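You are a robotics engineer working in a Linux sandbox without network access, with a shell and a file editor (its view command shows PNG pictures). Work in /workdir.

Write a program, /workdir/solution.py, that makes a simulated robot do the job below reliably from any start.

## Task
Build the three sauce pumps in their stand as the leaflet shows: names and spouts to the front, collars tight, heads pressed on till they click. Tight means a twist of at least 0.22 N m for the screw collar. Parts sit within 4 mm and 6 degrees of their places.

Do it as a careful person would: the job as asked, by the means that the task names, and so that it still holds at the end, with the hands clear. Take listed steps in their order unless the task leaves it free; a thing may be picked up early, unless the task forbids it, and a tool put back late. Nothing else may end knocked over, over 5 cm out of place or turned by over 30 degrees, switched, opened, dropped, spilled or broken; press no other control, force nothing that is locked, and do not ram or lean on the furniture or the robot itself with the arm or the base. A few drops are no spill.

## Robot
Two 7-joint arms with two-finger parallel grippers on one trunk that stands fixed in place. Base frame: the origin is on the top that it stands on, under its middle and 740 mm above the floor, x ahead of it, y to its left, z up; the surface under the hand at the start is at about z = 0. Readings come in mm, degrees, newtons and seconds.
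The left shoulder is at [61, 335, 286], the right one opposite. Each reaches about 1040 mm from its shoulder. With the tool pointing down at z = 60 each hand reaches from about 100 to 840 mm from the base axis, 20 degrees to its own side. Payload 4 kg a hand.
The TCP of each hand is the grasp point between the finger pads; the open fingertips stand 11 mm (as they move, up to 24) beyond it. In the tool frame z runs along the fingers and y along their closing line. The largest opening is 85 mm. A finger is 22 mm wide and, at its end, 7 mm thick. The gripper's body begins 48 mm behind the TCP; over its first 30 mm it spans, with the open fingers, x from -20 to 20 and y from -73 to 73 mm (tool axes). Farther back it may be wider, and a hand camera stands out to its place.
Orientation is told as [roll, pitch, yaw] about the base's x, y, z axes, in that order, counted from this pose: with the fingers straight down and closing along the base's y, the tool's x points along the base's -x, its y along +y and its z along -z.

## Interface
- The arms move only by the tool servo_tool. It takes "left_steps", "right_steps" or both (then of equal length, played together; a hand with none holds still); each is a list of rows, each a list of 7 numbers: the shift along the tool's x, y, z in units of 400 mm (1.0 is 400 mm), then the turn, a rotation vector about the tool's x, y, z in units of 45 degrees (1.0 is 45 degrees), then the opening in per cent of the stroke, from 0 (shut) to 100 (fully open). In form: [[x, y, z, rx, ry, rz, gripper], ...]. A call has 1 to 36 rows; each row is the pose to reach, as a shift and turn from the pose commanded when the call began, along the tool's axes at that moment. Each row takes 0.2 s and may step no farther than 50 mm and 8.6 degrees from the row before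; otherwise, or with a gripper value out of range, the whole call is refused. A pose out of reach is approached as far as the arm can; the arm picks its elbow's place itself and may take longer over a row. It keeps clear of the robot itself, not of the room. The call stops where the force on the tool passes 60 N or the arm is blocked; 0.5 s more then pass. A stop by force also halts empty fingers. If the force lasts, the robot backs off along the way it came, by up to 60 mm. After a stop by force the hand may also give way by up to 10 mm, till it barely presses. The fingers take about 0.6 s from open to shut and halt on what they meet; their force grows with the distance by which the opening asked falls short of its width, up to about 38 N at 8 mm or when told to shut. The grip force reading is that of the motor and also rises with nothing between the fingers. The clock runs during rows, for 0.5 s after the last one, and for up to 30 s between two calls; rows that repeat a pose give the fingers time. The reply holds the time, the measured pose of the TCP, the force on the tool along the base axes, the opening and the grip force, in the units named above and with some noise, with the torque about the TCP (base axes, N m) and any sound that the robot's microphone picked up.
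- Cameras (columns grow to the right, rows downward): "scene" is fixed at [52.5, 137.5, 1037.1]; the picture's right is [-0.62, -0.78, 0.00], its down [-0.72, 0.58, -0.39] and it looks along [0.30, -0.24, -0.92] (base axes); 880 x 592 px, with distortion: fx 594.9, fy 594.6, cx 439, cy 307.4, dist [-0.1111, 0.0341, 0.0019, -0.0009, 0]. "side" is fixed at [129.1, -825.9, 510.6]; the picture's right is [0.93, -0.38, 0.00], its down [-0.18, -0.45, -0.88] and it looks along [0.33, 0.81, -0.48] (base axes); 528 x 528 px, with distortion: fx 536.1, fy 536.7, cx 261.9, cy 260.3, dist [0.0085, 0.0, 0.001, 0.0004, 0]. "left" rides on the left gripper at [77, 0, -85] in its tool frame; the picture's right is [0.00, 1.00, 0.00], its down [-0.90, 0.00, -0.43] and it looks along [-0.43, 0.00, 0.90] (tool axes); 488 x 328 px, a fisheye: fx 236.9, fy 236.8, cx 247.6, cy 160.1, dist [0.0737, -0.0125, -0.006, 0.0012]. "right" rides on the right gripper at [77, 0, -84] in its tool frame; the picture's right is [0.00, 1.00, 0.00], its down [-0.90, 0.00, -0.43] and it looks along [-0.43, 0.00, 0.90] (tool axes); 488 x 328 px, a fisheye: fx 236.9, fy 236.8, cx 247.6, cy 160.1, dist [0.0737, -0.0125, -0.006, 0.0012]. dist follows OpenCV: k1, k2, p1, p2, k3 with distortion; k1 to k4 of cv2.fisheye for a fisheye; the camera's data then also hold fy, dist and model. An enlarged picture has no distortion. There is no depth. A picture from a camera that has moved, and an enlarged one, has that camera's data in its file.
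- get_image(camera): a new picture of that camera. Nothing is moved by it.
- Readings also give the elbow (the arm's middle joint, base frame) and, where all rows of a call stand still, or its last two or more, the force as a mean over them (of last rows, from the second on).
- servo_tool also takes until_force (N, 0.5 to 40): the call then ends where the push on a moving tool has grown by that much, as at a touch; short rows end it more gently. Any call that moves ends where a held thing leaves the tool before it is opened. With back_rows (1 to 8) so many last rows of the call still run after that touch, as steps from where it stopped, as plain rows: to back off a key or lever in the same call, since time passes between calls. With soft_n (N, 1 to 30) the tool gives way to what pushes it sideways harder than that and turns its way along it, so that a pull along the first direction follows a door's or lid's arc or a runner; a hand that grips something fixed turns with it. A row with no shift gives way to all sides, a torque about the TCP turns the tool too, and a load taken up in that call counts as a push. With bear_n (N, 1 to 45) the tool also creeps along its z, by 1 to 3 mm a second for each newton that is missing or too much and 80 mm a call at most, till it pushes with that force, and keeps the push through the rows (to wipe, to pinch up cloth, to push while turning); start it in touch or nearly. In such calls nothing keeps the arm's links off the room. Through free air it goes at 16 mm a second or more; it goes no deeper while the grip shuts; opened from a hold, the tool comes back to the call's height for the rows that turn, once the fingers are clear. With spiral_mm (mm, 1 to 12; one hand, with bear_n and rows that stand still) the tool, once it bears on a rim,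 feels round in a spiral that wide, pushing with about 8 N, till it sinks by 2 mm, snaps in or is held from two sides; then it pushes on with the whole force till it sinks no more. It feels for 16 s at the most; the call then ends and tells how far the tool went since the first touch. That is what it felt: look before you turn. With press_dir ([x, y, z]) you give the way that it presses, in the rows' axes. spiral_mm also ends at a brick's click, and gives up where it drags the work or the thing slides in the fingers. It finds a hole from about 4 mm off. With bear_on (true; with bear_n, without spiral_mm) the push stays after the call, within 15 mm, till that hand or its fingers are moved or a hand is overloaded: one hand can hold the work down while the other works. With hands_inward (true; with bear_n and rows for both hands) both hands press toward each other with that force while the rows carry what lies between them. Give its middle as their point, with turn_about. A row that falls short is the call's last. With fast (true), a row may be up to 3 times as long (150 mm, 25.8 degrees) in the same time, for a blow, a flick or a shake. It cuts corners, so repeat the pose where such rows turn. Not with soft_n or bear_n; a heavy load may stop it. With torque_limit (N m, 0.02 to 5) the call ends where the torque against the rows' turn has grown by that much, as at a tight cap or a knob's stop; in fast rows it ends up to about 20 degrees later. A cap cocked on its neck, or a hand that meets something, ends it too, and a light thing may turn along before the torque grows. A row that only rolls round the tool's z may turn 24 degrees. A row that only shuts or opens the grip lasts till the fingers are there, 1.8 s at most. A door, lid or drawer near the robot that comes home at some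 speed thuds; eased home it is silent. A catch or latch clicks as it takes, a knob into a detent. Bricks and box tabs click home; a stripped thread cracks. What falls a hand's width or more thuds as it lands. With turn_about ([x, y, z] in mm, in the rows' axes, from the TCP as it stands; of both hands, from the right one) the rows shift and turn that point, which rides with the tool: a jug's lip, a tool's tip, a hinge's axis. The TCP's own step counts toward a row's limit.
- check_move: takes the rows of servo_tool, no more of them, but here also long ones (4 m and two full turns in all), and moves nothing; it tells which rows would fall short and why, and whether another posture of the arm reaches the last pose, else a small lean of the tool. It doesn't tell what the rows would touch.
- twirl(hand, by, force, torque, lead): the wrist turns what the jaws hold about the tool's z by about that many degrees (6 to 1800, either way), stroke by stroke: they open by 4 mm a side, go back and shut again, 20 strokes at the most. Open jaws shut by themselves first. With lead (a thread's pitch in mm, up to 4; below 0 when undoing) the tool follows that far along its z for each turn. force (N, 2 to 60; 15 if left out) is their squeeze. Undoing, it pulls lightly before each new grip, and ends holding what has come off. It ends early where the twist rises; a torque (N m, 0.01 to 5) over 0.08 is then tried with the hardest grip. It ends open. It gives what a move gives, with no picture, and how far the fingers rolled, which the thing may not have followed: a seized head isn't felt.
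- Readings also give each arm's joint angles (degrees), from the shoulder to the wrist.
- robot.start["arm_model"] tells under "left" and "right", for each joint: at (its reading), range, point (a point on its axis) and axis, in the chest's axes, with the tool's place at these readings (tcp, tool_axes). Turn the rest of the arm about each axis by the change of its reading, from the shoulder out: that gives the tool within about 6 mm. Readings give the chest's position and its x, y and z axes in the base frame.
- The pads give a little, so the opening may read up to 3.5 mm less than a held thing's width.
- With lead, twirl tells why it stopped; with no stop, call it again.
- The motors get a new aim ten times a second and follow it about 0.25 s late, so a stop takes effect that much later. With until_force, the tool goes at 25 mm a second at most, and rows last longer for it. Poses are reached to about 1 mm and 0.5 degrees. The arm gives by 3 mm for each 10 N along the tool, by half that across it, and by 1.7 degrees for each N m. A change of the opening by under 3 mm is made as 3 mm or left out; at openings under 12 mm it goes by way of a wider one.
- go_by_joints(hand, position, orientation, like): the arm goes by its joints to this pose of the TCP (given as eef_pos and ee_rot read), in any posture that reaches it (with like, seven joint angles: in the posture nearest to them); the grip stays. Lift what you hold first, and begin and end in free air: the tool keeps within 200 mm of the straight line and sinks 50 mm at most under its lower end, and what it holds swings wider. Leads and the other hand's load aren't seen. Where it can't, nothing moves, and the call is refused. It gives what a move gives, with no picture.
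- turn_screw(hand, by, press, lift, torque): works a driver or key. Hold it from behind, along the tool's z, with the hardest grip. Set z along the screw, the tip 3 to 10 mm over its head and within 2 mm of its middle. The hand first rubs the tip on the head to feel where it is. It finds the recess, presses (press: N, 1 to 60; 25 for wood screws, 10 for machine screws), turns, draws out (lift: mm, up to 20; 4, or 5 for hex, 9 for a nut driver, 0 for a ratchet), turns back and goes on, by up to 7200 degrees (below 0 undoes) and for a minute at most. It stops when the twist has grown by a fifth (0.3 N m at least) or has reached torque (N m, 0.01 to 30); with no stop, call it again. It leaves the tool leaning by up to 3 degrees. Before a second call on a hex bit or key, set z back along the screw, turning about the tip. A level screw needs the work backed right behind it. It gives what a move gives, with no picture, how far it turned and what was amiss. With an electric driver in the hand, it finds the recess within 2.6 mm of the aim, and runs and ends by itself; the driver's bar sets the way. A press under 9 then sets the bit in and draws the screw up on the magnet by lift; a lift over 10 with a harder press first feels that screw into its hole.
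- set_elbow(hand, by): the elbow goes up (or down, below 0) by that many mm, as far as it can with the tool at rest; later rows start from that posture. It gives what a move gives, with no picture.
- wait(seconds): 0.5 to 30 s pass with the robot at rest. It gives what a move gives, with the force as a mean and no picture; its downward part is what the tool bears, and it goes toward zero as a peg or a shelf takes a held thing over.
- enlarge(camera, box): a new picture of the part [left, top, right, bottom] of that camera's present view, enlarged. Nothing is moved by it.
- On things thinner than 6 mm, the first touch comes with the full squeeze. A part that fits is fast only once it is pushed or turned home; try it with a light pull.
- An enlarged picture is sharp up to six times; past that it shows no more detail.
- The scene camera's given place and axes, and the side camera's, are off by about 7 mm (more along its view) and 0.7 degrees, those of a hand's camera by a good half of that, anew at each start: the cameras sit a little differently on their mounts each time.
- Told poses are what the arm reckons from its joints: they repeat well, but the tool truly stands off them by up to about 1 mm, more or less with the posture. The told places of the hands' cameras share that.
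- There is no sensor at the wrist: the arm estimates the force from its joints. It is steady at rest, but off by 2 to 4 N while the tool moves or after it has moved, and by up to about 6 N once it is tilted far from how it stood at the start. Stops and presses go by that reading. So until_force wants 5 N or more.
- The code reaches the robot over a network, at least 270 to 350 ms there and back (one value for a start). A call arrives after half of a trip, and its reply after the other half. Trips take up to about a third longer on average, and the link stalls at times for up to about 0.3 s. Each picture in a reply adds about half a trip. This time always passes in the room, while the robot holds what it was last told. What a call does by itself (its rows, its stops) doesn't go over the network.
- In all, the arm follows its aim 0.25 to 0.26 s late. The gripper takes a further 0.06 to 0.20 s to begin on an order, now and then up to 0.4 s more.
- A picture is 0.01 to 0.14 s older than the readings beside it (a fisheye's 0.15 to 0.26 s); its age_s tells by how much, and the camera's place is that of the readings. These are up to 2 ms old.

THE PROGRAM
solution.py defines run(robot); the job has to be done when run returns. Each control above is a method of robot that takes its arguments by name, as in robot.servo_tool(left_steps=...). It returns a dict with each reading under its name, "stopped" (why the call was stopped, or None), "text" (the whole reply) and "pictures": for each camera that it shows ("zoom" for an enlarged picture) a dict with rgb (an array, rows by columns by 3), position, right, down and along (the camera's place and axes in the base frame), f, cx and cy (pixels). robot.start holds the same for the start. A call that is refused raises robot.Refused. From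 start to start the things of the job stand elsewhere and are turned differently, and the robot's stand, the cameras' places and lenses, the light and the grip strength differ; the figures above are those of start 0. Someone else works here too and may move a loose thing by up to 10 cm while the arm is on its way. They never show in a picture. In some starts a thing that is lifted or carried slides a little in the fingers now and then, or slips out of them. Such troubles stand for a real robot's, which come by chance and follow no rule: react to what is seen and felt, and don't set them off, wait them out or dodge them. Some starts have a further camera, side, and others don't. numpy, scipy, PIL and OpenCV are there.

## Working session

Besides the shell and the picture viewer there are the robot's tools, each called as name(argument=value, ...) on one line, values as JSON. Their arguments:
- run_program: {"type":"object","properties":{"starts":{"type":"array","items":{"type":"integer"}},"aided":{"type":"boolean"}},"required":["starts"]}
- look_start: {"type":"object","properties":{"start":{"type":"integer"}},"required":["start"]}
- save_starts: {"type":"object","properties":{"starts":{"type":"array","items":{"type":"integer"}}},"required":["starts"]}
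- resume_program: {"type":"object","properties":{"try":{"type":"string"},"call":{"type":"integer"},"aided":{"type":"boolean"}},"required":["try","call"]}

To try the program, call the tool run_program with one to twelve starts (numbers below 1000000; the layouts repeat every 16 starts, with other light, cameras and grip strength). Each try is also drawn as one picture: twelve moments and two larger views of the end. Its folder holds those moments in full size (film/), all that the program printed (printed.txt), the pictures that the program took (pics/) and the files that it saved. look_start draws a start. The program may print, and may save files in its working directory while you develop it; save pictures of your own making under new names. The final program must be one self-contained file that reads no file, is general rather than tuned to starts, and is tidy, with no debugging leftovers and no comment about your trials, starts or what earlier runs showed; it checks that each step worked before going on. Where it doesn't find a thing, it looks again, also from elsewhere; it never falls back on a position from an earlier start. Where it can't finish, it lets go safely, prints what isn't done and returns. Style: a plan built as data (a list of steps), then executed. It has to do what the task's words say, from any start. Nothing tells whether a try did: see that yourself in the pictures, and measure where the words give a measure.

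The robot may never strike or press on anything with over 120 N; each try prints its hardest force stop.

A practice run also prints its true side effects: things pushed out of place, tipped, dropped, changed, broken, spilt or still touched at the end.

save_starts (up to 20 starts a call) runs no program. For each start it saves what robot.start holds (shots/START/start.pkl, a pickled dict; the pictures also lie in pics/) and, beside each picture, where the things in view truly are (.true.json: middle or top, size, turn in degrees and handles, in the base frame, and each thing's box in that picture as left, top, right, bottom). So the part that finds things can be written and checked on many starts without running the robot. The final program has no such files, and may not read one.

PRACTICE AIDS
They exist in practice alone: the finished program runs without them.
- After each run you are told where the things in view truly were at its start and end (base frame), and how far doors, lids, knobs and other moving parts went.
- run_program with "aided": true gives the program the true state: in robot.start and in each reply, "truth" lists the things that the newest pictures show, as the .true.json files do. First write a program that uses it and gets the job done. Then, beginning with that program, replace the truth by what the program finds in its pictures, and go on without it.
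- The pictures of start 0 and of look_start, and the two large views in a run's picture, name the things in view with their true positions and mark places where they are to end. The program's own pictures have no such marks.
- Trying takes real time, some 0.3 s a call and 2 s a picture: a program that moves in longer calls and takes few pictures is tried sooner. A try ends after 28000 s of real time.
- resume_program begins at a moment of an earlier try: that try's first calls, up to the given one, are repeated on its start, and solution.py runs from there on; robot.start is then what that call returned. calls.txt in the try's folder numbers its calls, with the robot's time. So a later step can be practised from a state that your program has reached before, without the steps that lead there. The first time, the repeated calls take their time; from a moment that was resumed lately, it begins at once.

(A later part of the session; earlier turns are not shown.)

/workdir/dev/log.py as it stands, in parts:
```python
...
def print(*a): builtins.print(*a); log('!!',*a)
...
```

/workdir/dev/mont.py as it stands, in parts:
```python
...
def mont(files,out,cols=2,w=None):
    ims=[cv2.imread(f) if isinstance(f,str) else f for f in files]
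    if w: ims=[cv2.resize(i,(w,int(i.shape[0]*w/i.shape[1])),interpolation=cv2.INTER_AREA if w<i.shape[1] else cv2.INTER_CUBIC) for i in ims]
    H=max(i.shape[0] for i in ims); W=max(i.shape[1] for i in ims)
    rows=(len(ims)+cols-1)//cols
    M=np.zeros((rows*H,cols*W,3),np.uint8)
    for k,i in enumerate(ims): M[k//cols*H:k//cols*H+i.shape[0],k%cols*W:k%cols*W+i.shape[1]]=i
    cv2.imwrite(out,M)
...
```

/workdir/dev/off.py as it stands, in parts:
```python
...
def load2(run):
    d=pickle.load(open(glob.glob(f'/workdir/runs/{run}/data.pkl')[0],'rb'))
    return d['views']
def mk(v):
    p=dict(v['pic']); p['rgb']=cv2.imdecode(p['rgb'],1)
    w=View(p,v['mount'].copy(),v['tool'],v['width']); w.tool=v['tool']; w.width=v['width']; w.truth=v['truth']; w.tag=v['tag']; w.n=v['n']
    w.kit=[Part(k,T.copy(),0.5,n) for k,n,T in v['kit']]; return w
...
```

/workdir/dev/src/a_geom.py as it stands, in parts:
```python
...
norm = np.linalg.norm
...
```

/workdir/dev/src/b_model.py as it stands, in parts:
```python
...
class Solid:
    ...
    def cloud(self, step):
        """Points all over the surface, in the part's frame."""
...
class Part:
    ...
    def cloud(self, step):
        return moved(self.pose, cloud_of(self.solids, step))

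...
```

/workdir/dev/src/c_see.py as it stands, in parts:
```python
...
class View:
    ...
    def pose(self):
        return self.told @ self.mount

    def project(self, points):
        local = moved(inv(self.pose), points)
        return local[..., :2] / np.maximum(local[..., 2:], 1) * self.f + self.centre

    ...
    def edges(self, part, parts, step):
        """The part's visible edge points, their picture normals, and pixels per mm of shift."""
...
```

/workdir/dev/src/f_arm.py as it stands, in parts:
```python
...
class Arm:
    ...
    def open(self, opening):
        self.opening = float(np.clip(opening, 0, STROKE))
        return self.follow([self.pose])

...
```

```bash
cd /workdir && cat dev/log.py dev/off.py dev/mk.sh dev/t11.py dev/mont.py
```

```text
# ---- DEV LOGGING
import pickle, time, builtins, traceback
LOG=open('log.txt','w'); T0=time.time()
def log(*a): builtins.print(*a,file=LOG,flush=True)
def print(*a): builtins.print(*a); log('!!',*a)
np.set_printoptions(precision=1,suppress=True,linewidth=200)
TRUTH=[[]]; OUT=[]; STACK=[]; NC=[0]
KN={'pump stand':'stand','pump barrel':'barrel','pump plunger':'plunger','screw collar':'collar','pump head':'head','drip pan':'pan'}
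def tr(part):
    c=[t for t in TRUTH[0] or [] if KN.get(t['name'],'crock')==part.kind]
    if not c: return ''
    mid=moved(part.pose,np.array({'head':[24,0,10.5]}.get(part.kind,[0,0,part.cloud(100)[:,2].max()*0+max(s.z1 for s in part.solids)/2])))
    t=min(c,key=lambda t:norm(np.array(t['centre'])-mid))
    return ' | true-est %s dyaw %.0f tilt %s z %s'%(np.array(t['centre'])-mid,wrap(t['yaw']-90-yaw_of(part.pose)),t['tilt'],t['foot_top_z'])
def pp(p): return '%s %s yaw %.1f lean %.1f sc %.2f'%(p.name,p.pose[:3,3],yaw_of(p.pose),lean_of(p.pose),p.score)+tr(p)
_call=Arm.call
def call(s,control,**k):
    NC[0]+=1
    r=_call(s,control,**k); rows=k.get(s.side+'_steps')
    log('   #%d'%NC[0],s.side[0],'/'.join(STACK[-2:]),control[:5],len(rows) if rows else '',{a:b for a,b in k.items() if 'steps' not in a and a!='hand'} or '','t %.0f'%s.readings['t'],s.reading('eef_pos'),s.reading('ee_rot'),'F',s.reading('contact_force'),'w',s.width,'q',s.reading('joint angles').round().astype(int),(r or '')[:150])
    ex=[l for l in s.readings['text'].split('\n') if not l.startswith(('left_','right_','t:','chest','truth','stopped in')) and 'joints allow' not in l and 'as the arm can: row 1' not in l]
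    if ex: log('        ',str(ex)[:400])
    return r
Arm.call=call
def picture(s,box):
    NC[0]+=1
    r=s.robot.enlarge(camera=s.side,box=[int(v) for v in box]); p=r['pictures']['zoom']; TRUTH[0]=r.get('truth')
    q=dict(p); q['rgb']=cv2.imencode('.jpg',p['rgb'],[1,97,cv2.IMWRITE_JPEG_SAMPLING_FACTOR,cv2.IMWRITE_JPEG_SAMPLING_FACTOR_444])[1]
    OUT.append(dict(n=NC[0],tag='/'.join(STACK),side=s.side,pic=q,tool=s.pose,width=s.width,truth=r.get('truth'),mount=s.mount.copy(),kit=[(p.kind,p.name,p.pose.copy()) for p in JOB[0].kit]))
    log('   #%d'%NC[0],'picture',len(OUT)-1,'f %.0f'%p['f'])
    return View(p,s.mount,s.pose,s.width)
Arm.picture=picture
JOB=[None]
def wrapm(cls,name,after=None):
    f=getattr(cls,name)
    def g(s,*a,**k):
        STACK.append(name)
        if cls is not Arm: JOB[0]=s
        try: r=f(s,*a,**k)
        finally: STACK.pop()
        if after: after(s,r,*a)
        return r
    setattr(cls,name,g)
def a_survey(s,r):
    TRUTH[0]=s.arms[0].robot.start.get('truth')
    for a in s.arms: log('mount',a.side,motion_of(a.mount).round(2).tolist())
    for p in s.kit: log('kit',pp(p))
wrapm(Bench,'survey',a_survey)
wrapm(Bench,'refit',lambda s,r,p,v,*a:log('  refit',STACK[-1],len(v),r,pp(p)))
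wrapm(Bench,'seek',lambda s,r,p:log('  seek',pp(p)))
wrapm(Bench,'find_name',lambda s,r,p:log('  named',pp(p)))
_nf=Bench.name_from
def nf(s,c,st): log('  strokes',(st*100).round(1)); _nf(s,c,st)
Bench.name_from=nf
wrapm(Job,'sight_in_hand',lambda s,r,a:log('  inhand',STACK[-1],motion_of(a.grasp@inv(r[0])),'%.2f'%r[1],pp(a.load)))
wrapm(Job,'best_transfer',lambda s,r,p,g:log('  transfer',r[0] and (r[0].side,'lean %.0f turn %.0f'%(180-lean_of(r[1]),yaw_of(r[1]@DOWN)))))
wrapm(Job,'check',lambda s,r,st:log('  misfit',np.array(s.misfit(st))))
for n in ('orbit','scan','peek','overview','park'): wrapm(Bench,n)
for n in ('pick','set_in','put_down','screw','push','mend_grasp'): wrapm(Job,n)
for n in ('align','straighten'): wrapm(Arm,n)
for n in ('lower','press'): wrapm(Arm,n,lambda s,r,*a:log('  ->',r))
_perf=Job.perform
def perf(s,step):
    log('==== STEP',step,'real %.0f'%(time.time()-T0)); return _perf(s,step)
Job.perform=perf
_run=run
def run(robot):
    try: _run(robot)
    except Exception: print(traceback.format_exc())
    log('end real %.0f'%(time.time()-T0))
    pickle.dump(dict(views=OUT,truth=robot.start.get('truth')),open('data.pkl','wb'))
import sys,pickle,time,glob,os
sys.path.insert(0,'/workdir/dev')
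from mont import mont
for _f in sorted(glob.glob('/workdir/dev/src/*.py')):
    exec(compile(open(_f).read(),_f,'exec'))
np.set_printoptions(precision=2,suppress=True,linewidth=170)
def draw(view,parts,others=(),up=2,match=None):
    im=cv2.resize(view.rgb[:,:,::-1],None,fx=up,fy=up,interpolation=cv2.INTER_CUBIC)
    m=cv2.resize(view.clear(),None,fx=up,fy=up,interpolation=cv2.INTER_NEAREST)
    im[cv2.Canny(m*255,50,100)>0]=(255,0,0)
    for p in parts:
        pts,px,n,g=view.edges(p,[*parts,*others],step_for(p))
        for u in px: cv2.circle(im,tuple(np.int32(((u+0.5)*up-0.5)*16)),12,(0,255,0),-1,cv2.LINE_AA,4)
    return im
KN={'pump stand':'stand','pump barrel':'barrel','pump plunger':'plunger','screw collar':'collar','pump head':'head','drip pan':'pan'}
def from_truth(t):
    k=KN.get(t['name'],'crock' if 'crock' in t['name'] else None)
    if k is None: return None
    T=frame(t['centre'][0],t['centre'][1],t['foot_top_z'][0],t['yaw']-90)
    if k=='head': T=T@frame(-24)
    p=Part(k,T); p.name=t['name']; p.tilt=t['tilt']; return p
def truth_parts(tr): return [p for p in map(from_truth,tr) if p]
def load(path,tags=None):
    d=pickle.load(open(path,'rb'))
    mounts={'left':np.eye(4),'right':np.eye(4)}
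    vs=[]
    for v in d['views']:
        if v['side'] not in mounts or 'dist' in v['pic'] and v['pic']['dist'] is not None: continue
        if tags and v['tag'] not in tags: continue
        w=View(v['pic'],mounts[v['side']],v['tool'],v['width']); w.side=v['side']; w.tag=v['tag']; w.truth=v.get('truth'); vs.append(w)
    return vs,mounts,truth_parts(d['truth'])
def pp(p): return '%s xyz %s yaw %.1f lean %.1f score %.2f'%(p.kind,p.pose[:3,3],yaw_of(p.pose),lean_of(p.pose),p.score)
def pinhole(p,f=200,size=(900,640)):
    K=np.array([[p['f'],0,p['cx']],[0,p['fy'],p['cy']],[0,0,1]]); K2=np.array([[f,0,size[0]/2],[0,f,size[1]/2],[0,0,1.]])
    if p['model']=='fisheye': m=cv2.fisheye.initUndistortRectifyMap(K,np.array(p['dist']),np.eye(3),K2,size,cv2.CV_32FC1)
    else: m=cv2.initUndistortRectifyMap(K,np.array(p['dist']),np.eye(3),K2,size,cv2.CV_32FC1)
    q={k:v for k,v in p.items() if k not in('dist','model')}
    q.update(rgb=cv2.remap(p['rgb'],m[0],m[1],cv2.INTER_CUBIC),f=f,cx=size[0]/2,cy=size[1]/2); return q
def load2(run):
    d=pickle.load(open(glob.glob(f'/workdir/runs/{run}/data.pkl')[0],'rb'))
    return d['views']
def mk(v):
    p=dict(v['pic']); p['rgb']=cv2.imdecode(p['rgb'],1)
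    w=View(p,v['mount'].copy(),v['tool'],v['width']); w.tool=v['tool']; w.width=v['width']; w.truth=v['truth']; w.tag=v['tag']; w.n=v['n']
    w.kit=[Part(k,T.copy(),0.5,n) for k,n,T in v['kit']]; return w
def raw(w,size=380):
    im=cv2.resize(w.rgb[:,:,::-1],(size,size),interpolation=cv2.INTER_AREA if w.rgb.shape[0]>size else cv2.INTER_CUBIC)
    cv2.putText(im,'%d %s'%(w.n,w.tag.split('/')[-1]),(3,14),0,0.45,(0,255,255),1); return im
cd /workdir && cat dev/src/*.py "$@" > solution.py && python3 -m py_compile solution.py && wc -l solution.py
exec(open('/workdir/dev/off.py').read())
def held(w): return min(w.kit,key=lambda p:norm(p.cloud(100).mean(0)-w.tool[:3,3])+1e3*(p.kind not in HOLDS))
al=load2('013_start2')
b=[v for v in al if 'sight_in' in v['tag']]
ims=[]
for i in (3,7,13,21,25,27):
    w=mk(b[i]); w.hand=[]; p=held(w)
    w.rgb=np.uint8(255*(w.rgb/255)**0.6)
    ims.append(draw(w,[p],up=1))
for n in (205,216,217,361,518-3,528):
    v=min(al,key=lambda v:abs(v['n']-n)); w=mk(v)
    p=min([p for p in w.kit if p.kind in HOLDS],key=lambda p:norm(w.project(p.cloud(100)).mean(0)-244)+1e3*(p.kind!={205:'crock',216:'barrel',217:'barrel',361:'barrel',515:'plunger',528:'head'}[n]))
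    im=draw(w,[p],w.kit,up=1); cv2.putText(im,'%d %s'%(w.n,w.tag),(3,14),0,0.45,(0,255,255),1); ims.append(im)
mont(ims[:6],'v/a.png',3); mont(ims[6:],'v/b.png',3)
import sys, cv2, numpy as np
def mont(files,out,cols=2,w=None):
    ims=[cv2.imread(f) if isinstance(f,str) else f for f in files]
    if w: ims=[cv2.resize(i,(w,int(i.shape[0]*w/i.shape[1])),interpolation=cv2.INTER_AREA if w<i.shape[1] else cv2.INTER_CUBIC) for i in ims]
    H=max(i.shape[0] for i in ims); W=max(i.shape[1] for i in ims)
    rows=(len(ims)+cols-1)//cols
    M=np.zeros((rows*H,cols*W,3),np.uint8)
    for k,i in enumerate(ims): M[k//cols*H:k//cols*H+i.shape[0],k%cols*W:k%cols*W+i.shape[1]]=i
    cv2.imwrite(out,M)
if __name__=='__main__':
    mont(sys.argv[4:],sys.argv[1],int(sys.argv[2]),int(sys.argv[3]) or None)
```

View /workdir/start0/pics/000_scene.png

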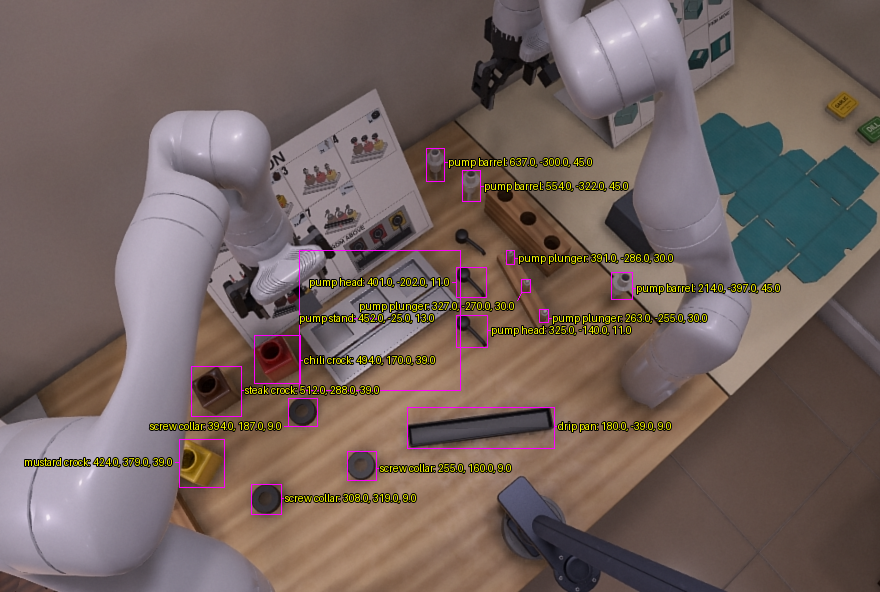

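```bash
cd /workdir && ls runs/013_start2 runs/013_start7 && grep -v '^   #' runs/013_start2/log.txt | cut -c1-210 | head -150
```

```text
runs/013_start2:
calls.txt
data.pkl
film
film.png
log.txt
pics
printed.txt
solution.py

runs/013_start7:
calls.txt
data.pkl
film
film.png
log.txt
pics
printed.txt
solution.py
         ["left joints allow a turn about the tool's z of: [70.0, -340.0]"]
         ["right joints allow a turn about the tool's z of: [60.0, -350.0]"]
         ["right joints allow a turn about the tool's z of: [70.0, -340.0]"]
         ["right joints allow a turn about the tool's z of: [90.0, -260.0]"]
         ["left joints allow a turn about the tool's z of: [140.0, -270.0]"]
         ["left joints allow a turn about the tool's z of: [90.0, -280.0]"]
         ["left joints allow a turn about the tool's z of: [90.0, -320.0]"]
         ["left joints allow a turn about the tool's z of: [80.0, -270.0]"]
         ["right joints allow a turn about the tool's z of: [140.0, -270.0]"]
         ["right joints allow a turn about the tool's z of: [140.0, -320.0]"]
         ["right joints allow a turn about the tool's z of: [90.0, -320.0]"]
         ["right joints allow a turn about the tool's z of: [90.0, -320.0]"]
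         ["right joints allow a turn about the tool's z of: [80.0, -320.0]"]
         ["right joints allow a turn about the tool's z of: [80.0, -320.0]"]
         ["right joints allow a turn about the tool's z of: [120.0, -350.0]"]
         ["right joints allow a turn about the tool's z of: [150.0, -290.0]"]
         ["right joints allow a turn about the tool's z of: [200.0, -260.0]"]
         ["right joints allow a turn about the tool's z of: [250.0, -200.0]"]
         ['right hand out of reach, approached as far as the arm can: row 1']
         ["right joints allow a turn about the tool's z of: [290.0, -150.0]"]
         ['right hand out of reach, approached as far as the arm can: row 1']
         ["right joints allow a turn about the tool's z of: [350.0, -110.0]"]
         ["right joints allow a turn about the tool's z of: [190.0, -170.0]"]
         ["right joints allow a turn about the tool's z of: [170.0, -260.0]"]
         ["right joints allow a turn about the tool's z of: [90.0, -260.0]"]
         ['right hand out of reach, approached as far as the arm can: row 1']
         ["left joints allow a turn about the tool's z of: [110.0, -340.0]"]
         ["left joints allow a turn about the tool's z of: [140.0, -270.0]"]
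         ["left joints allow a turn about the tool's z of: [190.0, -250.0]"]
         ["left joints allow a turn about the tool's z of: [240.0, -180.0]"]
         ["left joints allow a turn about the tool's z of: [280.0, -140.0]"]
         ["left joints allow a turn about the tool's z of: [340.0, -100.0]"]
         ['left hand out of reach, approached as far as the arm can: row 1']
mount left [0.88, -3.42, 4.73, -0.11, -0.02, -0.35]
mount right [-2.59, 3.2, -6.52, 0.6, 0.31, -0.33]
kit stand [453.9 -31.9   0. ] yaw -178.1 lean 0.0 sc 0.75 | true-est [ 0.1 -0.1  0. ] dyaw 0 tilt 0 z [0.0, 26.0]
kit leaflet [535.7 -20.9   0. ] yaw 179.9 lean 0.0 sc 0.34
kit pan [151.1  41.    0. ] yaw 3.5 lean 0.0 sc 0.66 | true-est [-0.1 -0.   0. ] dyaw 1 tilt 0 z [0.0, 18.0]
kit chili [313.1  78.3   0. ] yaw 27.3 lean 0.0 sc 0.64 | true-est [-0.1  0.7  0. ] dyaw 180 tilt 0 z [0.0, 78.0]
kit mustard [426.9 177.6   0. ] yaw 60.0 lean 0.0 sc 0.61 | true-est [ 0.1 -0.6  0. ] dyaw -1 tilt 0 z [0.0, 78.0]
kit steak [382.7 344.5   0. ] yaw 69.7 lean 0.0 sc 0.60 | true-est [-0.7  0.5  0. ] dyaw -90 tilt 0 z [0.0, 78.0]
kit barrel rack [ 418.2 -350.     0. ] yaw 90.0 lean 0.0 sc 0.85
kit plunger rack [ 431.6 -267.4    0. ] yaw 97.4 lean 0.0 sc 0.67
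kit collar [240.7 248.4   0. ] yaw 2.4 lean 0.0 sc 0.79 | true-est [-0.7  0.6  0.6] dyaw -176 tilt 0 z [0.0, 17.0]
kit collar [323.3 208.5   0. ] yaw 1.4 lean 0.0 sc 0.78 | true-est [-0.3  0.5  0.6] dyaw -58 tilt 0 z [0.0, 17.0]
kit collar [462.2 267.    0. ] yaw -0.7 lean 0.0 sc 0.74 | true-est [-1.2 -0.   0.6] dyaw 7 tilt 0 z [0.0, 17.0]
kit barrel [ 606.9 -299.1    0. ] yaw 0.9 lean 0.0 sc 0.69 | true-est [0.1 0.1 0. ] dyaw 77 tilt 0 z [0.0, 90.0]
kit barrel [ 604.6 -370.8    0. ] yaw 0.1 lean 0.0 sc 0.68 | true-est [-0.6  0.8  0. ] dyaw -129 tilt 0 z [0.0, 90.0]
kit barrel [ 229.7 -153.     0. ] yaw 1.7 lean 0.0 sc 0.64 | true-est [-0.7 -0.   0. ] dyaw 75 tilt 0 z [0.0, 90.0]
kit head [ 411.7 -206.4    0. ] yaw 173.2 lean 0.0 sc 0.61 | true-est [0.1 0.6 0.5] dyaw -0 tilt 0 z [0.0, 21.0]
kit head [ 334.7 -143.3    0. ] yaw 164.1 lean 0.0 sc 0.60 | true-est [-0.6  0.7  0.5] dyaw -0 tilt 0 z [0.0, 21.0]
kit head [ 523.7 -205.4    0. ] yaw -179.9 lean 0.0 sc 0.56 | true-est [-111.7    2.4    0.5] dyaw -7 tilt 0 z [0.0, 21.0]
kit plunger [ 498.3 -258.7    5. ] yaw 95.9 lean 0.0 sc 0.52 | true-est [-0.3  0.7  0.1] dyaw 91 tilt 0 z [5.0, 55.0]
kit plunger [ 433.1 -267.5    5. ] yaw 96.5 lean 0.0 sc 0.47 | true-est [-0.1  0.5  0.1] dyaw 90 tilt 0 z [5.0, 55.0]
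kit plunger [ 367.5 -275.6    5. ] yaw 97.2 lean 0.0 sc 0.48 | true-est [-0.5  0.6  0.1] dyaw 90 tilt 0 z [5.0, 55.0]
==== STEP steak crock real 198
         ["left joints allow a turn about the tool's z of: [360.0, -150.0]"]
         ['left hand out of reach, approached as far as the arm can: row 1']
  refit find_name 1 False steak [382.7 344.5   0. ] yaw 69.7 lean 0.0 sc 0.60 | true-est [-56.7  20.5   0. ] dyaw -92 tilt 0 z [0.0, 78.0]
!! steak crock: it is not where it was
         ["left joints allow a turn about the tool's z of: [140.0, -220.0]"]
         ["left joints allow a turn about the tool's z of: [50.0, -310.0]"]
         ["left joints allow a turn about the tool's z of: [130.0, -230.0]"]
         ["left joints allow a turn about the tool's z of: [270.0, -90.0]"]
  seek steak [325.3 364.8   0. ] yaw 67.6 lean 0.0 sc 0.71 | true-est [0.7 0.2 0. ] dyaw -90 tilt 0 z [0.0, 78.0]
         ["left joints allow a turn about the tool's z of: [360.0, -160.0]"]
  refit find_name 1 True steak [325.8 364.7   0. ] yaw 67.1 lean 0.0 sc 0.71 | true-est [0.2 0.3 0. ] dyaw -89 tilt 0 z [0.0, 78.0]
         ["left joints allow a turn about the tool's z of: [310.0, -210.0]"]
  refit find_name 1 True steak [325.4 363.9   0. ] yaw 67.7 lean 0.0 sc 0.73 | true-est [0.6 1.1 0. ] dyaw -90 tilt 0 z [0.0, 78.0]
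         ["left joints allow a turn about the tool's z of: [210.0, -300.0]"]
  refit find_name 1 True steak [324.9 364.6   0. ] yaw 67.0 lean 0.0 sc 0.69 | true-est [1.1 0.4 0. ] dyaw -89 tilt 0 z [0.0, 78.0]
         ["left joints allow a turn about the tool's z of: [190.0, -350.0]"]
  refit find_name 1 True steak [325.2 365.5   0. ] yaw 68.4 lean 0.0 sc 0.73 | true-est [ 0.8 -0.5  0. ] dyaw -90 tilt 0 z [0.0, 78.0]
  strokes [ 3.5  2.8  4.2 33.1]
  named steak [325.2 365.5   0. ] yaw -21.6 lean 0.0 sc 0.73 | true-est [ 0.8 -0.5  0. ] dyaw -0 tilt 0 z [0.0, 78.0]
  transfer ('left', 'lean 12 turn 180')
         ["left joints allow a turn about the tool's z of: [160.0, -210.0]"]
  refit pick 1 True steak [325.7 364.6   0. ] yaw -22.4 lean 0.0 sc 0.77 | true-est [0.3 0.4 0. ] dyaw 0 tilt 0 z [0.0, 78.0]
         ["left joints allow a turn about the tool's z of: [240.0, -290.0]"]
  refit pick 2 True steak [325.7 364.6   0. ] yaw -22.4 lean 0.0 sc 0.73 | true-est [0.3 0.4 0. ] dyaw 0 tilt 0 z [0.0, 78.0]
         ["left joints allow a turn about the tool's z of: [240.0, -290.0]"]
         ["left joints allow a turn about the tool's z of: [240.0, -290.0]"]
         ["left joints allow a turn about the tool's z of: [240.0, -290.0]"]
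  -> -0.26686371590276536
         ["left joints allow a turn about the tool's z of: [240.0, -290.0]"]
  inhand pick [ 0. -0. -0.  0. -0.  0.] 0.62 steak [326.  364.9  -0. ] yaw -22.4 lean 0.2 sc 0.73 | true-est [0.1 0.1 0. ] dyaw 0 tilt 0 z [0.0, 78.0]
         ["left joints allow a turn about the tool's z of: [70.0, -360.0]"]
         ['left hand out of reach, approached as far as the arm can: row 1']
  inhand mend_grasp [-0.1  0.   0.2 -0.   0.2 -0. ] 0.63 steak [536.1  58.7  90.7] yaw -177.9 lean 0.2 sc 0.73 | true-est [-0.2  0.2  0.3] dyaw -0 tilt 0 z [91.0, 169.0]
  refit set_in 1 True stand [453.1 -32.    0. ] yaw -178.0 lean 0.0 sc 0.68 | true-est [ 0.9 -0.   0. ] dyaw 0 tilt 0 z [0.0, 26.0]
         ["left joints allow a turn about the tool's z of: [90.0, -360.0]"]
         ["left joints allow a turn about the tool's z of: [90.0, -360.0]"]
         ["left joints allow a turn about the tool's z of: [90.0, -360.0]"]
         ["left joints allow a turn about the tool's z of: [90.0, -360.0]"]
         ["left joints allow a turn about the tool's z of: [90.0, -360.0]"]
         ["left joints allow a turn about the tool's z of: [90.0, -360.0]"]
  -> 0.3999999999999915
         ["left joints allow a turn about the tool's z of: [90.0, -360.0]"]
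         ["left joints allow a turn about the tool's z of: [90.0, -360.0]"]
         ["left joints allow a turn about the tool's z of: [70.0, -360.0]"]
  refit check 2 True steak [475.7  56.8   8.4] yaw -178.2 lean 0.1 sc 0.64 | true-est [ 1.3  0.2 -0.4] dyaw 0 tilt 0 z [8.0, 86.0]
  misfit [0.6 0.4 0.2]
==== STEP chili crock real 284
         ["left joints allow a turn about the tool's z of: [80.0, -270.0]"]
         ["right joints allow a turn about the tool's z of: [260.0, -240.0]"]
         ["right joints allow a turn about the tool's z of: [350.0, -120.0]"]
         ["right joints allow a turn about the tool's z of: [360.0, -90.0]"]
  refit find_name 1 True chili [313.6  78.7   0. ] yaw 27.1 lean 0.0 sc 0.67 | true-est [-0.6  0.3  0. ] dyaw 180 tilt 0 z [0.0, 78.0]
         ["right joints allow a turn about the tool's z of: [270.0, -170.0]"]
  refit find_name 1 True chili [313.6  77.    0. ] yaw 27.0 lean 0.0 sc 0.64 | true-est [-0.6  2.   0. ] dyaw -180 tilt 0 z [0.0, 78.0]
         ["right joints allow a turn about the tool's z of: [190.0, -240.0]"]
  refit find_name 1 True chili [311.9  77.9   0. ] yaw 27.0 lean 0.0 sc 0.66 | true-est [1.1 1.1 0. ] dyaw 180 tilt 0 z [0.0, 78.0]
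         ["right joints allow a turn about the tool's z of: [120.0, -350.0]"]
  refit find_name 1 True chili [312.2  78.8   0. ] yaw 27.5 lean 0.0 sc 0.69 | true-est [0.8 0.2 0. ] dyaw 180 tilt 0 z [0.0, 78.0]
  strokes [ 4.   3.9 54.3  6.2]
  named chili [312.2  78.8   0. ] yaw -152.5 lean 0.0 sc 0.69 | true-est [0.8 0.2 0. ] dyaw -0 tilt 0 z [0.0, 78.0]
  transfer ('right', 'lean 0 turn 90')
         ["right joints allow a turn about the tool's z of: [270.0, -190.0]"]
         ["right joints allow a turn about the tool's z of: [300.0, -170.0]"]
  refit pick 1 True chili [313.  79.   0.] yaw -153.2 lean 0.0 sc 0.73 | true-est [ 0. -0.  0.] dyaw 0 tilt 0 z [0.0, 78.0]
         ["right joints allow a turn about the tool's z of: [290.0, -170.0]"]
  refit pick 2 True chili [313.4  78.4   0. ] yaw -153.1 lean 0.0 sc 0.66 | true-est [-0.4  0.6  0. ] dyaw 0 tilt 0 z [0.0, 78.0]
         ["right joints allow a turn about the tool's z of: [290.0, -170.0]"]
         ["right joints allow a turn about the tool's z of: [290.0, -170.0]"]
         ["right joints allow a turn about the tool's z of: [290.0, -170.0]"]
  -> -0.41502622129181077
         ["right joints allow a turn about the tool's z of: [290.0, -170.0]"]
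  inhand pick [ 0.   0.6  1.2  0.8 -0.  -0. ] 0.58 chili [312.9  78.    0. ] yaw -153.1 lean 0.2 sc 0.66 | true-est [ 0.1 -0.1 -0. ] dyaw 0 tilt 0 z [0.0, 78.0]
         ["right joints allow a turn about the tool's z of: [290.0, -160.0]"]
  inhand mend_grasp [ 0.   0.   0.4  0.  -0.   0. ] 0.62 chili [481.6 -91.9  45.8] yaw -178.2 lean 0.0 sc 0.66 | true-est [-0.6  0.9  0.2] dyaw 0 tilt 0 z [46.0, 124.0]
  refit set_in 1 True stand [453.8 -31.6   0. ] yaw -177.9 lean 0.0 sc 0.78 | true-est [ 0.2 -0.4  0. ] dyaw -0 tilt 0 z [0.0, 26.0]
         ["right joints allow a turn about the tool's z of: [280.0, -160.0]"]
         ["right joints allow a turn about the tool's z of: [280.0, -160.0]"]
         ["right joints allow a turn about the tool's z of: [280.0, -160.0]"]
         ["right joints allow a turn about the tool's z of: [280.0, -160.0]"]
         ["right joints allow a turn about the tool's z of: [280.0, -160.0]"]
         ["right joints allow a turn about the tool's z of: [280.0, -160.0]"]
         ["right joints allow a turn about the tool's z of: [280.0, -170.0]"]
  -> 0.0
         ["right joints allow a turn about the tool's z of: [280.0, -170.0]"]
         ["right joints allow a turn about the tool's z of: [280.0, -160.0]"]
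         ["right joints allow a turn about the tool's z of: [290.0, -160.0]"]
  refit check 2 True chili [480.4 -31.1   8. ] yaw -177.7 lean 0.2 sc 0.67 | true-est [-0.3 -0.  -0. ] dyaw -0 tilt 0 z [8.0, 86.0]
  misfit [0.5 0.  0.3]
==== STEP mustard crock real 341
         ["right joints allow a turn about the tool's z of: [130.0, -210.0]"]
         ["right joints allow a turn about the tool's z of: [90.0, -260.0]"]
         ['right hand out of reach, approached as far as the arm can: row 1']
         ["left joints allow a turn about the tool's z of: [360.0, -110.0]"]
  refit find_name 1 True mustard [426.8 176.5   0. ] yaw 57.6 lean 0.0 sc 0.68 | true-est [0.2 0.5 0. ] dyaw 1 tilt 0 z [0.0, 78.0]
```

```bash
cd /workdir && cat > dev/t12.py <<'E'
exec(open('/workdir/dev/off.py').read())
al=load2('013_start2')
for i,v in enumerate(al):
    if i>55: print(i,v['n'],v['tag'].split('/')[0][:4],v['tag'].split('/')[-1][:5],end='; ')
E
OMP_NUM_THREADS=1 python3 dev/t12.py; grep -n 'STEP' runs/013_start2/log.txt
```

```text
56 109 set_ sight; 57 110 set_ set_i; 58 119 chec check; 59 121 chec check; 60 126 find find_; 61 128 find find_; 62 130 find find_; 63 132 find find_; 64 135 pick pick; 65 137 pick pick; 66 142 pick sight; 67 144 set_ sight; 68 145 set_ set_i; 69 155 chec check; 70 157 chec check; 71 162 find find_; 72 164 find find_; 73 166 find find_; 74 169 find find_; 75 171 pick pick; 76 173 pick pick; 77 180 pick sight; 78 182 set_ sight; 79 183 set_ set_i; 80 190 chec check; 81 192 chec check; 82 195 pick pick; 83 197 pick pick; 84 202 pick sight; 85 204 set_ sight; 86 205 set_ set_i; 87 212 chec check; 88 214 chec check; 89 218 pick pick; 90 220 pick pick; 91 226 pick sight; 92 228 set_ sight; 93 229 set_ set_i; 94 239 chec check; 95 241 chec check; 96 243 pick pick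; 97 245 pick pick; 98 247 pick pick; 99 249 pick pick; 100 254 pick sight; 101 256 set_ sight; 102 257 set_ set_i; 103 264 chec check; 104 266 chec check; 105 268 pick pick; 106 270 pick pick; 107 275 pick sight; 108 277 set_ sight; 109 278 set_ set_i; 110 288 chec check; 111 290 chec check; 112 292 pick pick; 113 294 pick pick; 114 302 pick sight; 115 304 set_ sight; 116 305 set_ set_i; 117 318 chec check; 118 320 chec check; 119 322 pick pick; 120 324 pick pick; 121 330 pick sight; 122 332 set_ sight; 123 333 set_ set_i; 124 343 chec check; 125 345 chec check; 126 347 pick pick; 127 349 pick pick; 128 351 pick pick; 129 353 pick pick; 130 358 pick sight; 131 360 set_ sight; 132 361 set_ set_i; 133 397 chec check; 134 399 chec check; 135 401 pick pick; 136 403 pick pick; 137 408 pick sight; 138 410 set_ sight; 139 411 set_ set_i; 140 444 chec check; 141 446 chec check; 142 448 pick pick; 143 450 pick pick; 144 457 pick sight; 145 459 set_ sight; 146 460 set_ set_i; 147 493 chec check; 148 495 chec check; 149 500 pick pick; 150 502 pick pick; 151 510 pick sight; 152 512 set_ sight; 153 513 set_ set_i; 154 529 chec check; 155 531 chec check; 156 533 pick pick; 157 535 pick pick; 158 543 pick sight; 159 545 set_ sight; 160 546 set_ set_i; 161 582 chec check; 162 584 chec check; 132:==== STEP steak crock real 198
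224:==== STEP chili crock real 284
302:==== STEP mustard crock real 341
378:==== STEP steak barrel real 397
426:==== STEP chili barrel real 434
484:==== STEP mustard barrel real 484
540:==== STEP steak collar real 528
592:==== STEP chili collar real 631
656:==== STEP mustard collar real 738
710:==== STEP steak plunger real 841
827:==== STEP chili plunger real 950
928:==== STEP mustard plunger real 1057
1033:==== STEP steak head real 1145
1110:==== STEP chili head real 1228
1223:==== STEP mustard head real 1368
```

```bash
cd /workdir && grep -v '^   #' runs/013_start2/log.txt | grep -v "joints allow\|out of reach" | sed -n '/mustard collar/,$p' | cut -c1-170 | sed 's/| true-est/|/; s/ tilt / t/' | head -90
```

```text
==== STEP mustard collar real 738
  transfer ('right', 'lean 0 turn 135')
  refit pick 1 True collar [240.9 248.2   0. ] yaw 2.3 lean 0.0 sc 0.92 | [-0.9  0.8  0.6] dyaw -176 t0 z [0.0, 17.0]
  refit pick 2 True collar [240.7 248.2   0. ] yaw 2.1 lean 0.0 sc 0.83 | [-0.7  0.8  0.6] dyaw -176 t0 z [0.0, 17.0]
  -> -0.6099807727488553
  inhand pick [-0.1  0.1  0.1 -0.3 -0.3  0. ] 0.65 collar [241.3 248.7  -0. ] yaw 2.0 lean 0.2 sc 0.83 | [-0.2  0.3  0.6] dyaw -176 t0 z [0.0, 17.0]
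  inhand mend_grasp [ 0.5 -0.5  0.4 -2.9 -2.9  0. ] 0.65 collar [ 432.1 -151.1  113.6] yaw 76.8 lean 0.4 sc 0.83 | [-0.1  0.1 -0. ] dyaw -177 t0 z [113.0, 13
  refit set_in 1 True barrel [ 483.2 -118.6   17.9] yaw -72.8 lean 0.0 sc 0.68 | [-0.2  0.6  0.1] dyaw -135 t0 z [18.0, 108.0]
  -> 5.570106554234769
         ['fingers rolled: 532.0', 'strokes: 5', 'stopped: the twist at the wrist rose to the torque asked for']
  refit check 2 True collar [ 482.8 -119.1   75.5] yaw -178.7 lean 0.0 sc 0.75 | [0.2 0.1 0.1] dyaw -110 t0 z [75.0, 92.0]
  misfit [0.5 0.  0. ]
==== STEP steak plunger real 841
  transfer ('right', 'lean 0 turn 0')
  refit pick 1 True plunger [ 497.6 -258.5    5. ] yaw 100.0 lean 0.0 sc 0.82 | [0.4 0.5 0.1] dyaw 87 t0 z [5.0, 55.0]
  refit pick 2 True plunger [ 497.8 -258.3    5. ] yaw 106.8 lean 0.0 sc 0.71 | [0.2 0.3 0.1] dyaw 80 t0 z [5.0, 55.0]
!! steak plunger: it lies otherwise than it seemed
  transfer ('right', 'lean 0 turn 45')
  refit pick 1 True plunger [ 498.  -258.6    5. ] yaw 108.0 lean 0.0 sc 0.80 | [-0.   0.6  0.1] dyaw 79 t0 z [5.0, 55.0]
  refit pick 2 True plunger [ 497.9 -258.6    5. ] yaw 110.6 lean 0.0 sc 0.70 | [0.1 0.6 0.1] dyaw 76 t0 z [5.0, 55.0]
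  -> -0.5978260458602023
  inhand pick [ 3.6  3.6  2.3  6.1 -6.1 -0. ] 0.43 plunger [ 497.6 -258.4    5. ] yaw 110.7 lean 0.4 sc 0.70 | [0.2 0.5 0.1] dyaw 77 t1 z [5.0, 55.0]
  inhand mend_grasp [-0.1 -0.1 -0.4 -0.5  0.5 -0. ] 0.38 plunger [435.3  14.3 127.5] yaw -178.1 lean 0.2 sc 0.70 | [0.8 0.6 0.6] dyaw 77 t0 z [128.0, 178.0]
  refit set_in 1 True barrel [478.1  55.5  18.3] yaw -58.4 lean 1.3 sc 0.62 | [-0.5  0.6 -0.3] dyaw 84 t0 z [18.0, 108.0]
  -> 16.882087937927054
  -> (np.float64(-2.5179120620729236), False)
  -> 0.26364791498323825
  -> (np.float64(-0.036352085016744695), False)
  refit check 2 True plunger [478.8  58.2  88. ] yaw 179.3 lean 1.0 sc 0.70 | [-1.3 -1.1  1.2] dyaw 78 t4 z [88.0, 139.0]
  misfit [2.1 0.  1. ]
==== STEP chili plunger real 950
  transfer ('right', 'lean 0 turn 0')
  refit pick 1 True plunger [ 432.7 -266.9    5. ] yaw 98.7 lean 0.0 sc 0.85 | [ 0.3 -0.1  0.1] dyaw 88 t0 z [5.0, 55.0]
  refit pick 2 True plunger [ 432.6 -266.8    5. ] yaw 98.2 lean 0.0 sc 0.73 | [ 0.4 -0.2  0.1] dyaw 89 t0 z [5.0, 55.0]
  -> 0.3021739541397963
  inhand pick [-4.   0.  -0.1 -0.   6.9  0. ] 0.43 plunger [ 432.9 -267.1    5. ] yaw 98.3 lean 0.4 sc 0.73 | [ 0.2 -0.1  0.1] dyaw 89 t0 z [5.0, 55.0]
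  inhand mend_grasp [ 0.2 -0.   1.1 -0.  -0.4 -0. ] 0.43 plunger [430.3 -61.7 129. ] yaw -148.3 lean 0.4 sc 0.73 | [ 0.6 -0.1  0.1] dyaw 89 t0 z [129.0, 179.
  refit set_in 1 True barrel [479.5 -31.7  18.1] yaw -79.8 lean 0.0 sc 0.62 | [-0.5  0.7 -0.1] dyaw 67 t0 z [18.0, 108.0]
  -> 20.765325095722176
  -> (np.float64(0.9653250957221644), False)
  -> 0.06364791498324962
  -> (np.float64(0.06364791498324962), False)
  refit check 2 True plunger [482.1 -30.4  88. ] yaw -160.6 lean 0.8 sc 0.63 | [-0.9 -0.3  0.2] dyaw 102 t1 z [88.0, 139.0]
  misfit [2.9 0.  0.8]
==== STEP mustard plunger real 1057
  transfer ('right', 'lean 0 turn 150')
  refit pick 1 True plunger [ 367.3 -275.4    5. ] yaw 96.9 lean 0.0 sc 0.80 | [-0.3  0.4  0.1] dyaw 90 t0 z [5.0, 55.0]
  refit pick 2 True plunger [ 367.3 -275.5    5. ] yaw 95.3 lean 0.0 sc 0.66 | [-0.3  0.5  0.1] dyaw 92 t0 z [5.0, 55.0]
  -> -0.39782604586019943
  inhand pick [ 0.1 -0.1  0.  -0.2 -0.3  0. ] 0.40 plunger [ 367.2 -275.7    5. ] yaw 95.1 lean 0.4 sc 0.66 | [0.6 0.6 0.1] dyaw 92 t1 z [5.0, 55.0]
  inhand mend_grasp [-0.7  0.4  0.1  0.5  0.9  0. ] 0.56 plunger [ 432.  -150.9  128.8] yaw 61.8 lean 0.2 sc 0.66 | [ 0.1 -0.2  0.3] dyaw 92 t0 z [129.0, 179
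  refit set_in 1 True barrel [ 483.1 -118.3   17.9] yaw -68.4 lean 0.0 sc 0.62 | [-0.1  0.3  0.1] dyaw -139 t0 z [18.0, 108.0]
  -> 14.200000000000017
  -> (np.float64(0.09999999999999432), False)
  -> 0.16364791498324394
  -> (np.float64(-0.036352085016744695), False)
  refit check 2 True plunger [ 484.1 -118.    88. ] yaw 58.8 lean 0.4 sc 0.71 | [0.  0.1 0.2] dyaw 95 t1 z [88.0, 139.0]
  misfit [1.1 0.  0.4]
==== STEP steak head real 1145
  transfer ('left', 'lean 0 turn -30')
  refit pick 1 True head [ 335.1 -144.5    0. ] yaw 163.3 lean 0.0 sc 0.68 | [-1.1  1.7  0.5] dyaw 1 t0 z [0.0, 21.0]
  refit pick 2 True head [ 334.7 -144.3    0. ] yaw 163.2 lean 0.0 sc 0.62 | [-0.7  1.4  0.5] dyaw 1 t0 z [0.0, 21.0]
  -> 0.1912287450431016
  inhand pick [-0.8  0.5  1.8  2.6  4.4 -0. ] 0.51 head [ 335.1 -143.9   -0. ] yaw 162.9 lean 0.2 sc 0.62 | [-1.2  1.8  0.4] dyaw 0 t0 z [0.0, 21.0]
  inhand mend_grasp [-0.8  0.4  2.5  2.5  4.3  0. ] 0.51 head [424.5  86.1 157.2] yaw -177.8 lean 0.1 sc 0.62 | [-1.5  0.9  0.4] dyaw 1 t0 z [157.0, 178.0]
  refit set_in 1 True plunger [478.5  57.8  88. ] yaw -174.2 lean 1.0 sc 0.68 | [-1.1 -0.7  1.2] dyaw 71 t4 z [88.0, 139.0]
  -> 6.900000000000006
  -> (np.float64(0.30000000000001137), True)
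  refit check 2 True head [476.6  56.8 130. ] yaw -178.0 lean 0.2 sc 0.64 | [-0.6  1.1  0.5] dyaw -0 t0 z [130.0, 152.0]
  misfit [1.4 0.  0.3]
==== STEP chili head real 1228
  transfer ('left', 'lean 12 turn 30')
  refit pick 1 True head [ 411.3 -206.9    0. ] yaw 172.8 lean 0.0 sc 0.65 | [0.5 0.9 0.5] dyaw 0 t0 z [0.0, 21.0]
  refit pick 2 True head [ 411.5 -206.9    0. ] yaw 172.9 lean 0.0 sc 0.63 | [0.3 1.  0.5] dyaw 0 t0 z [0.0, 21.0]
  -> 0.5288494014017999
  inhand pick [ 1.2  0.7 -0.9  3.  -5.2  0. ] 0.59 head [ 411.7 -207.3   -0. ] yaw 173.0 lean 0.0 sc 0.63 | [0.2 0.3 0.5] dyaw -1 t0 z [0.0, 21.0]
  inhand mend_grasp [ 1.4  0.8 -1.9  2.7 -4.6 -0. ] 0.55 head [431.9 -61.2 145.4] yaw -178.3 lean 0.3 sc 0.63 | [ 0.  -0.1  0. ] dyaw -1 t0 z [145.0, 166.0]
  refit set_in 1 True plunger [481.3 -31.1  88. ] yaw -162.4 lean 0.8 sc 0.63 | [-0.   0.3  0.2] dyaw 103 t1 z [88.0, 139.0]
  -> 6.359917187814887
  -> (np.float64(3.159917187814898), False)
  -> 4.063647914983278
  -> (np.float64(-0.23635208501673333), True)
  refit check 2 True head [480.8 -31.3 130. ] yaw -178.5 lean 0.3 sc 0.66 | [-0.8  0.9  0.6] dyaw -0 t0 z [130.0, 152.0]
  misfit [0.3 0.  0.5]
==== STEP mustard head real 1368
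  transfer None
  transfer None
!! mustard head: no hand can take it as it lies
  transfer None
  transfer None
```

```bash
cd /workdir && cat > dev/t12.py <<'E'
exec(open('/workdir/dev/off.py').read())
al=load2('013_start2')
def crop(w,p,parts=(),size=480,g=0.55,over=True,pad=1.15,pts=None):
    px=w.project(p.cloud(100) if pts is None else pts); c=(px.min(0)+px.max(0))/2; h=np.ptp(px,axis=0).max()/2*pad
    s=size/(2*h); M=np.array([[s,0,size/2-s*c[0]],[0,s,size/2-s*c[1]]])
    im=cv2.warpAffine(np.uint8(255*(w.rgb[:,:,::-1]/255)**g),M,(size,size),flags=cv2.INTER_CUBIC)
    if over:
        _,px,n,_=w.edges(p,[p,*parts],1.0)
        for u in px@M[:,:2].T+M[:,2]: cv2.circle(im,tuple(np.int32(u*16)),14,(0,255,0),-1,cv2.LINE_AA,4)
    cv2.putText(im,'%d %s'%(w.n,w.tag.split('/')[-1]),(3,14),0,0.45,(0,255,255),1)
    return im
def nearest(w,kind):
    return min([p for p in w.kit if p.kind==kind],key=lambda p:norm(w.project(p.cloud(100)).mean(0)-244))
if __name__=='__main__':
  ims=[]
  for i in (149,150,152,154,155,159):
    w=mk(al[i]); w.hand=[]; p=nearest(w,'head')
    ims.append(crop(w,p,over=False))
  mont(ims,'v/a.png',3)
E
OMP_NUM_THREADS=1 python3 dev/t12.py
```

```text
(no output)
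```

View /workdir/v/a.png

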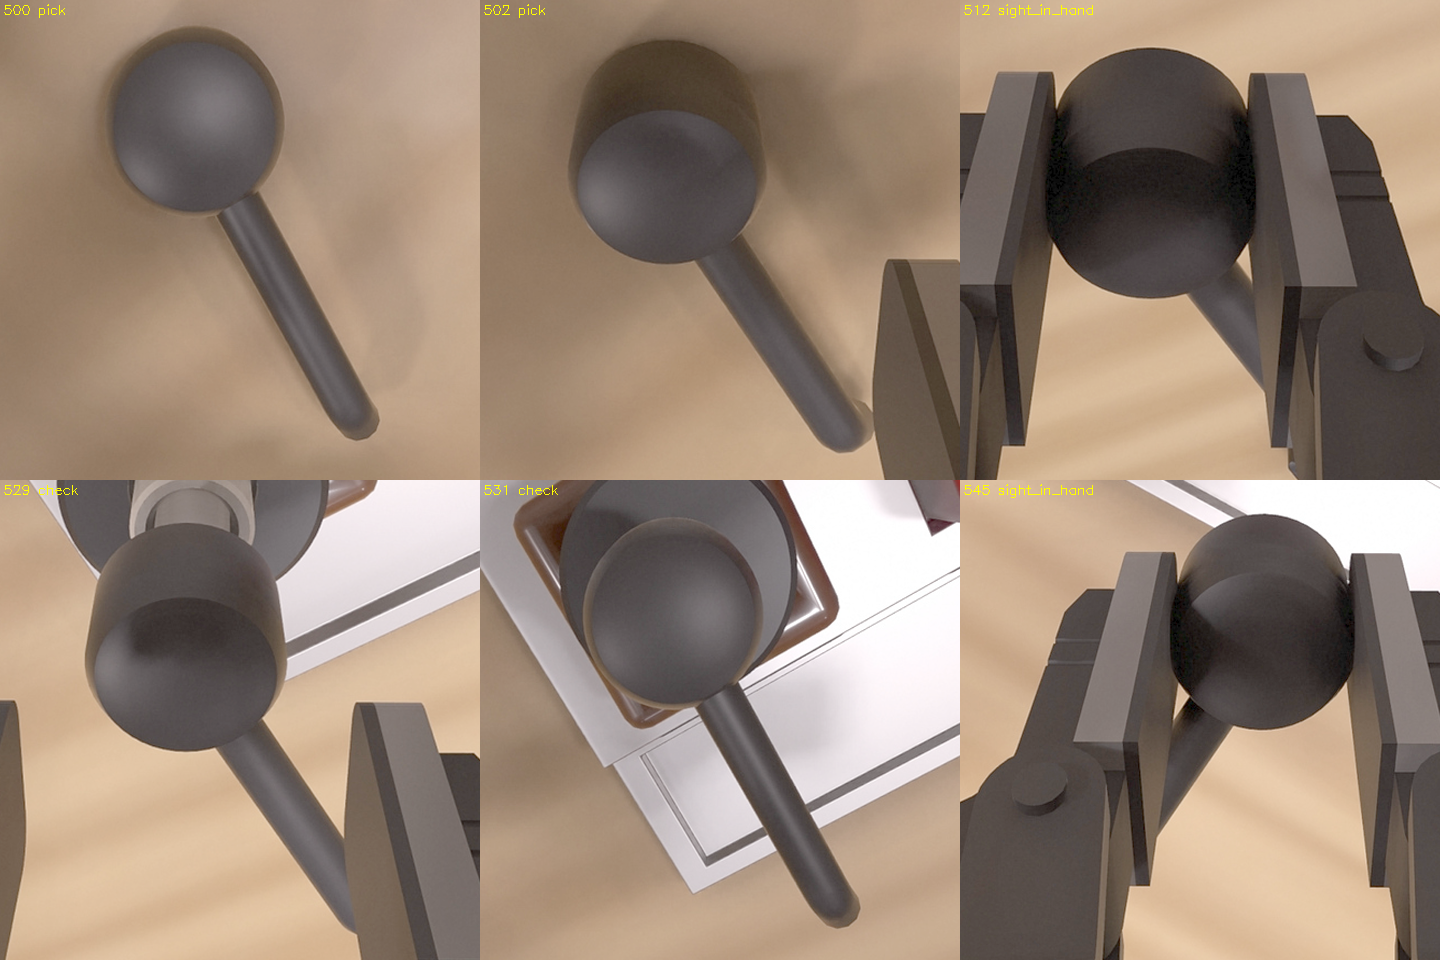

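```bash
cd /workdir && cat > dev/t13.py <<'E'
exec(open('/workdir/dev/t12.py').read().split("if __name__")[0])
ims=[]
for i,k in ((89,'barrel'),(90,'barrel'),(92,'barrel'),(94,'barrel'),(109,'barrel'),(132,'barrel'),(129,'plunger'),(131,'plunger'),(133,'plunger'),(106,'collar'),(108,'collar'),(110,'collar')):
    w=mk(al[i]); w.hand=[]; p=nearest(w,k)
    pts=p.cloud(4); pts=pts[pts[:,2]>p.pose[2,3]+{'barrel':62,'plunger':18}.get(k,0)]
    ims.append(crop(w,p,over=False,size=360,pts=pts,g=1.0 if k!='collar' else 0.6))
mont(ims,'v/a.png',4)
E
OMP_NUM_THREADS=1 python3 dev/t13.py
```

```text
(no output)
```

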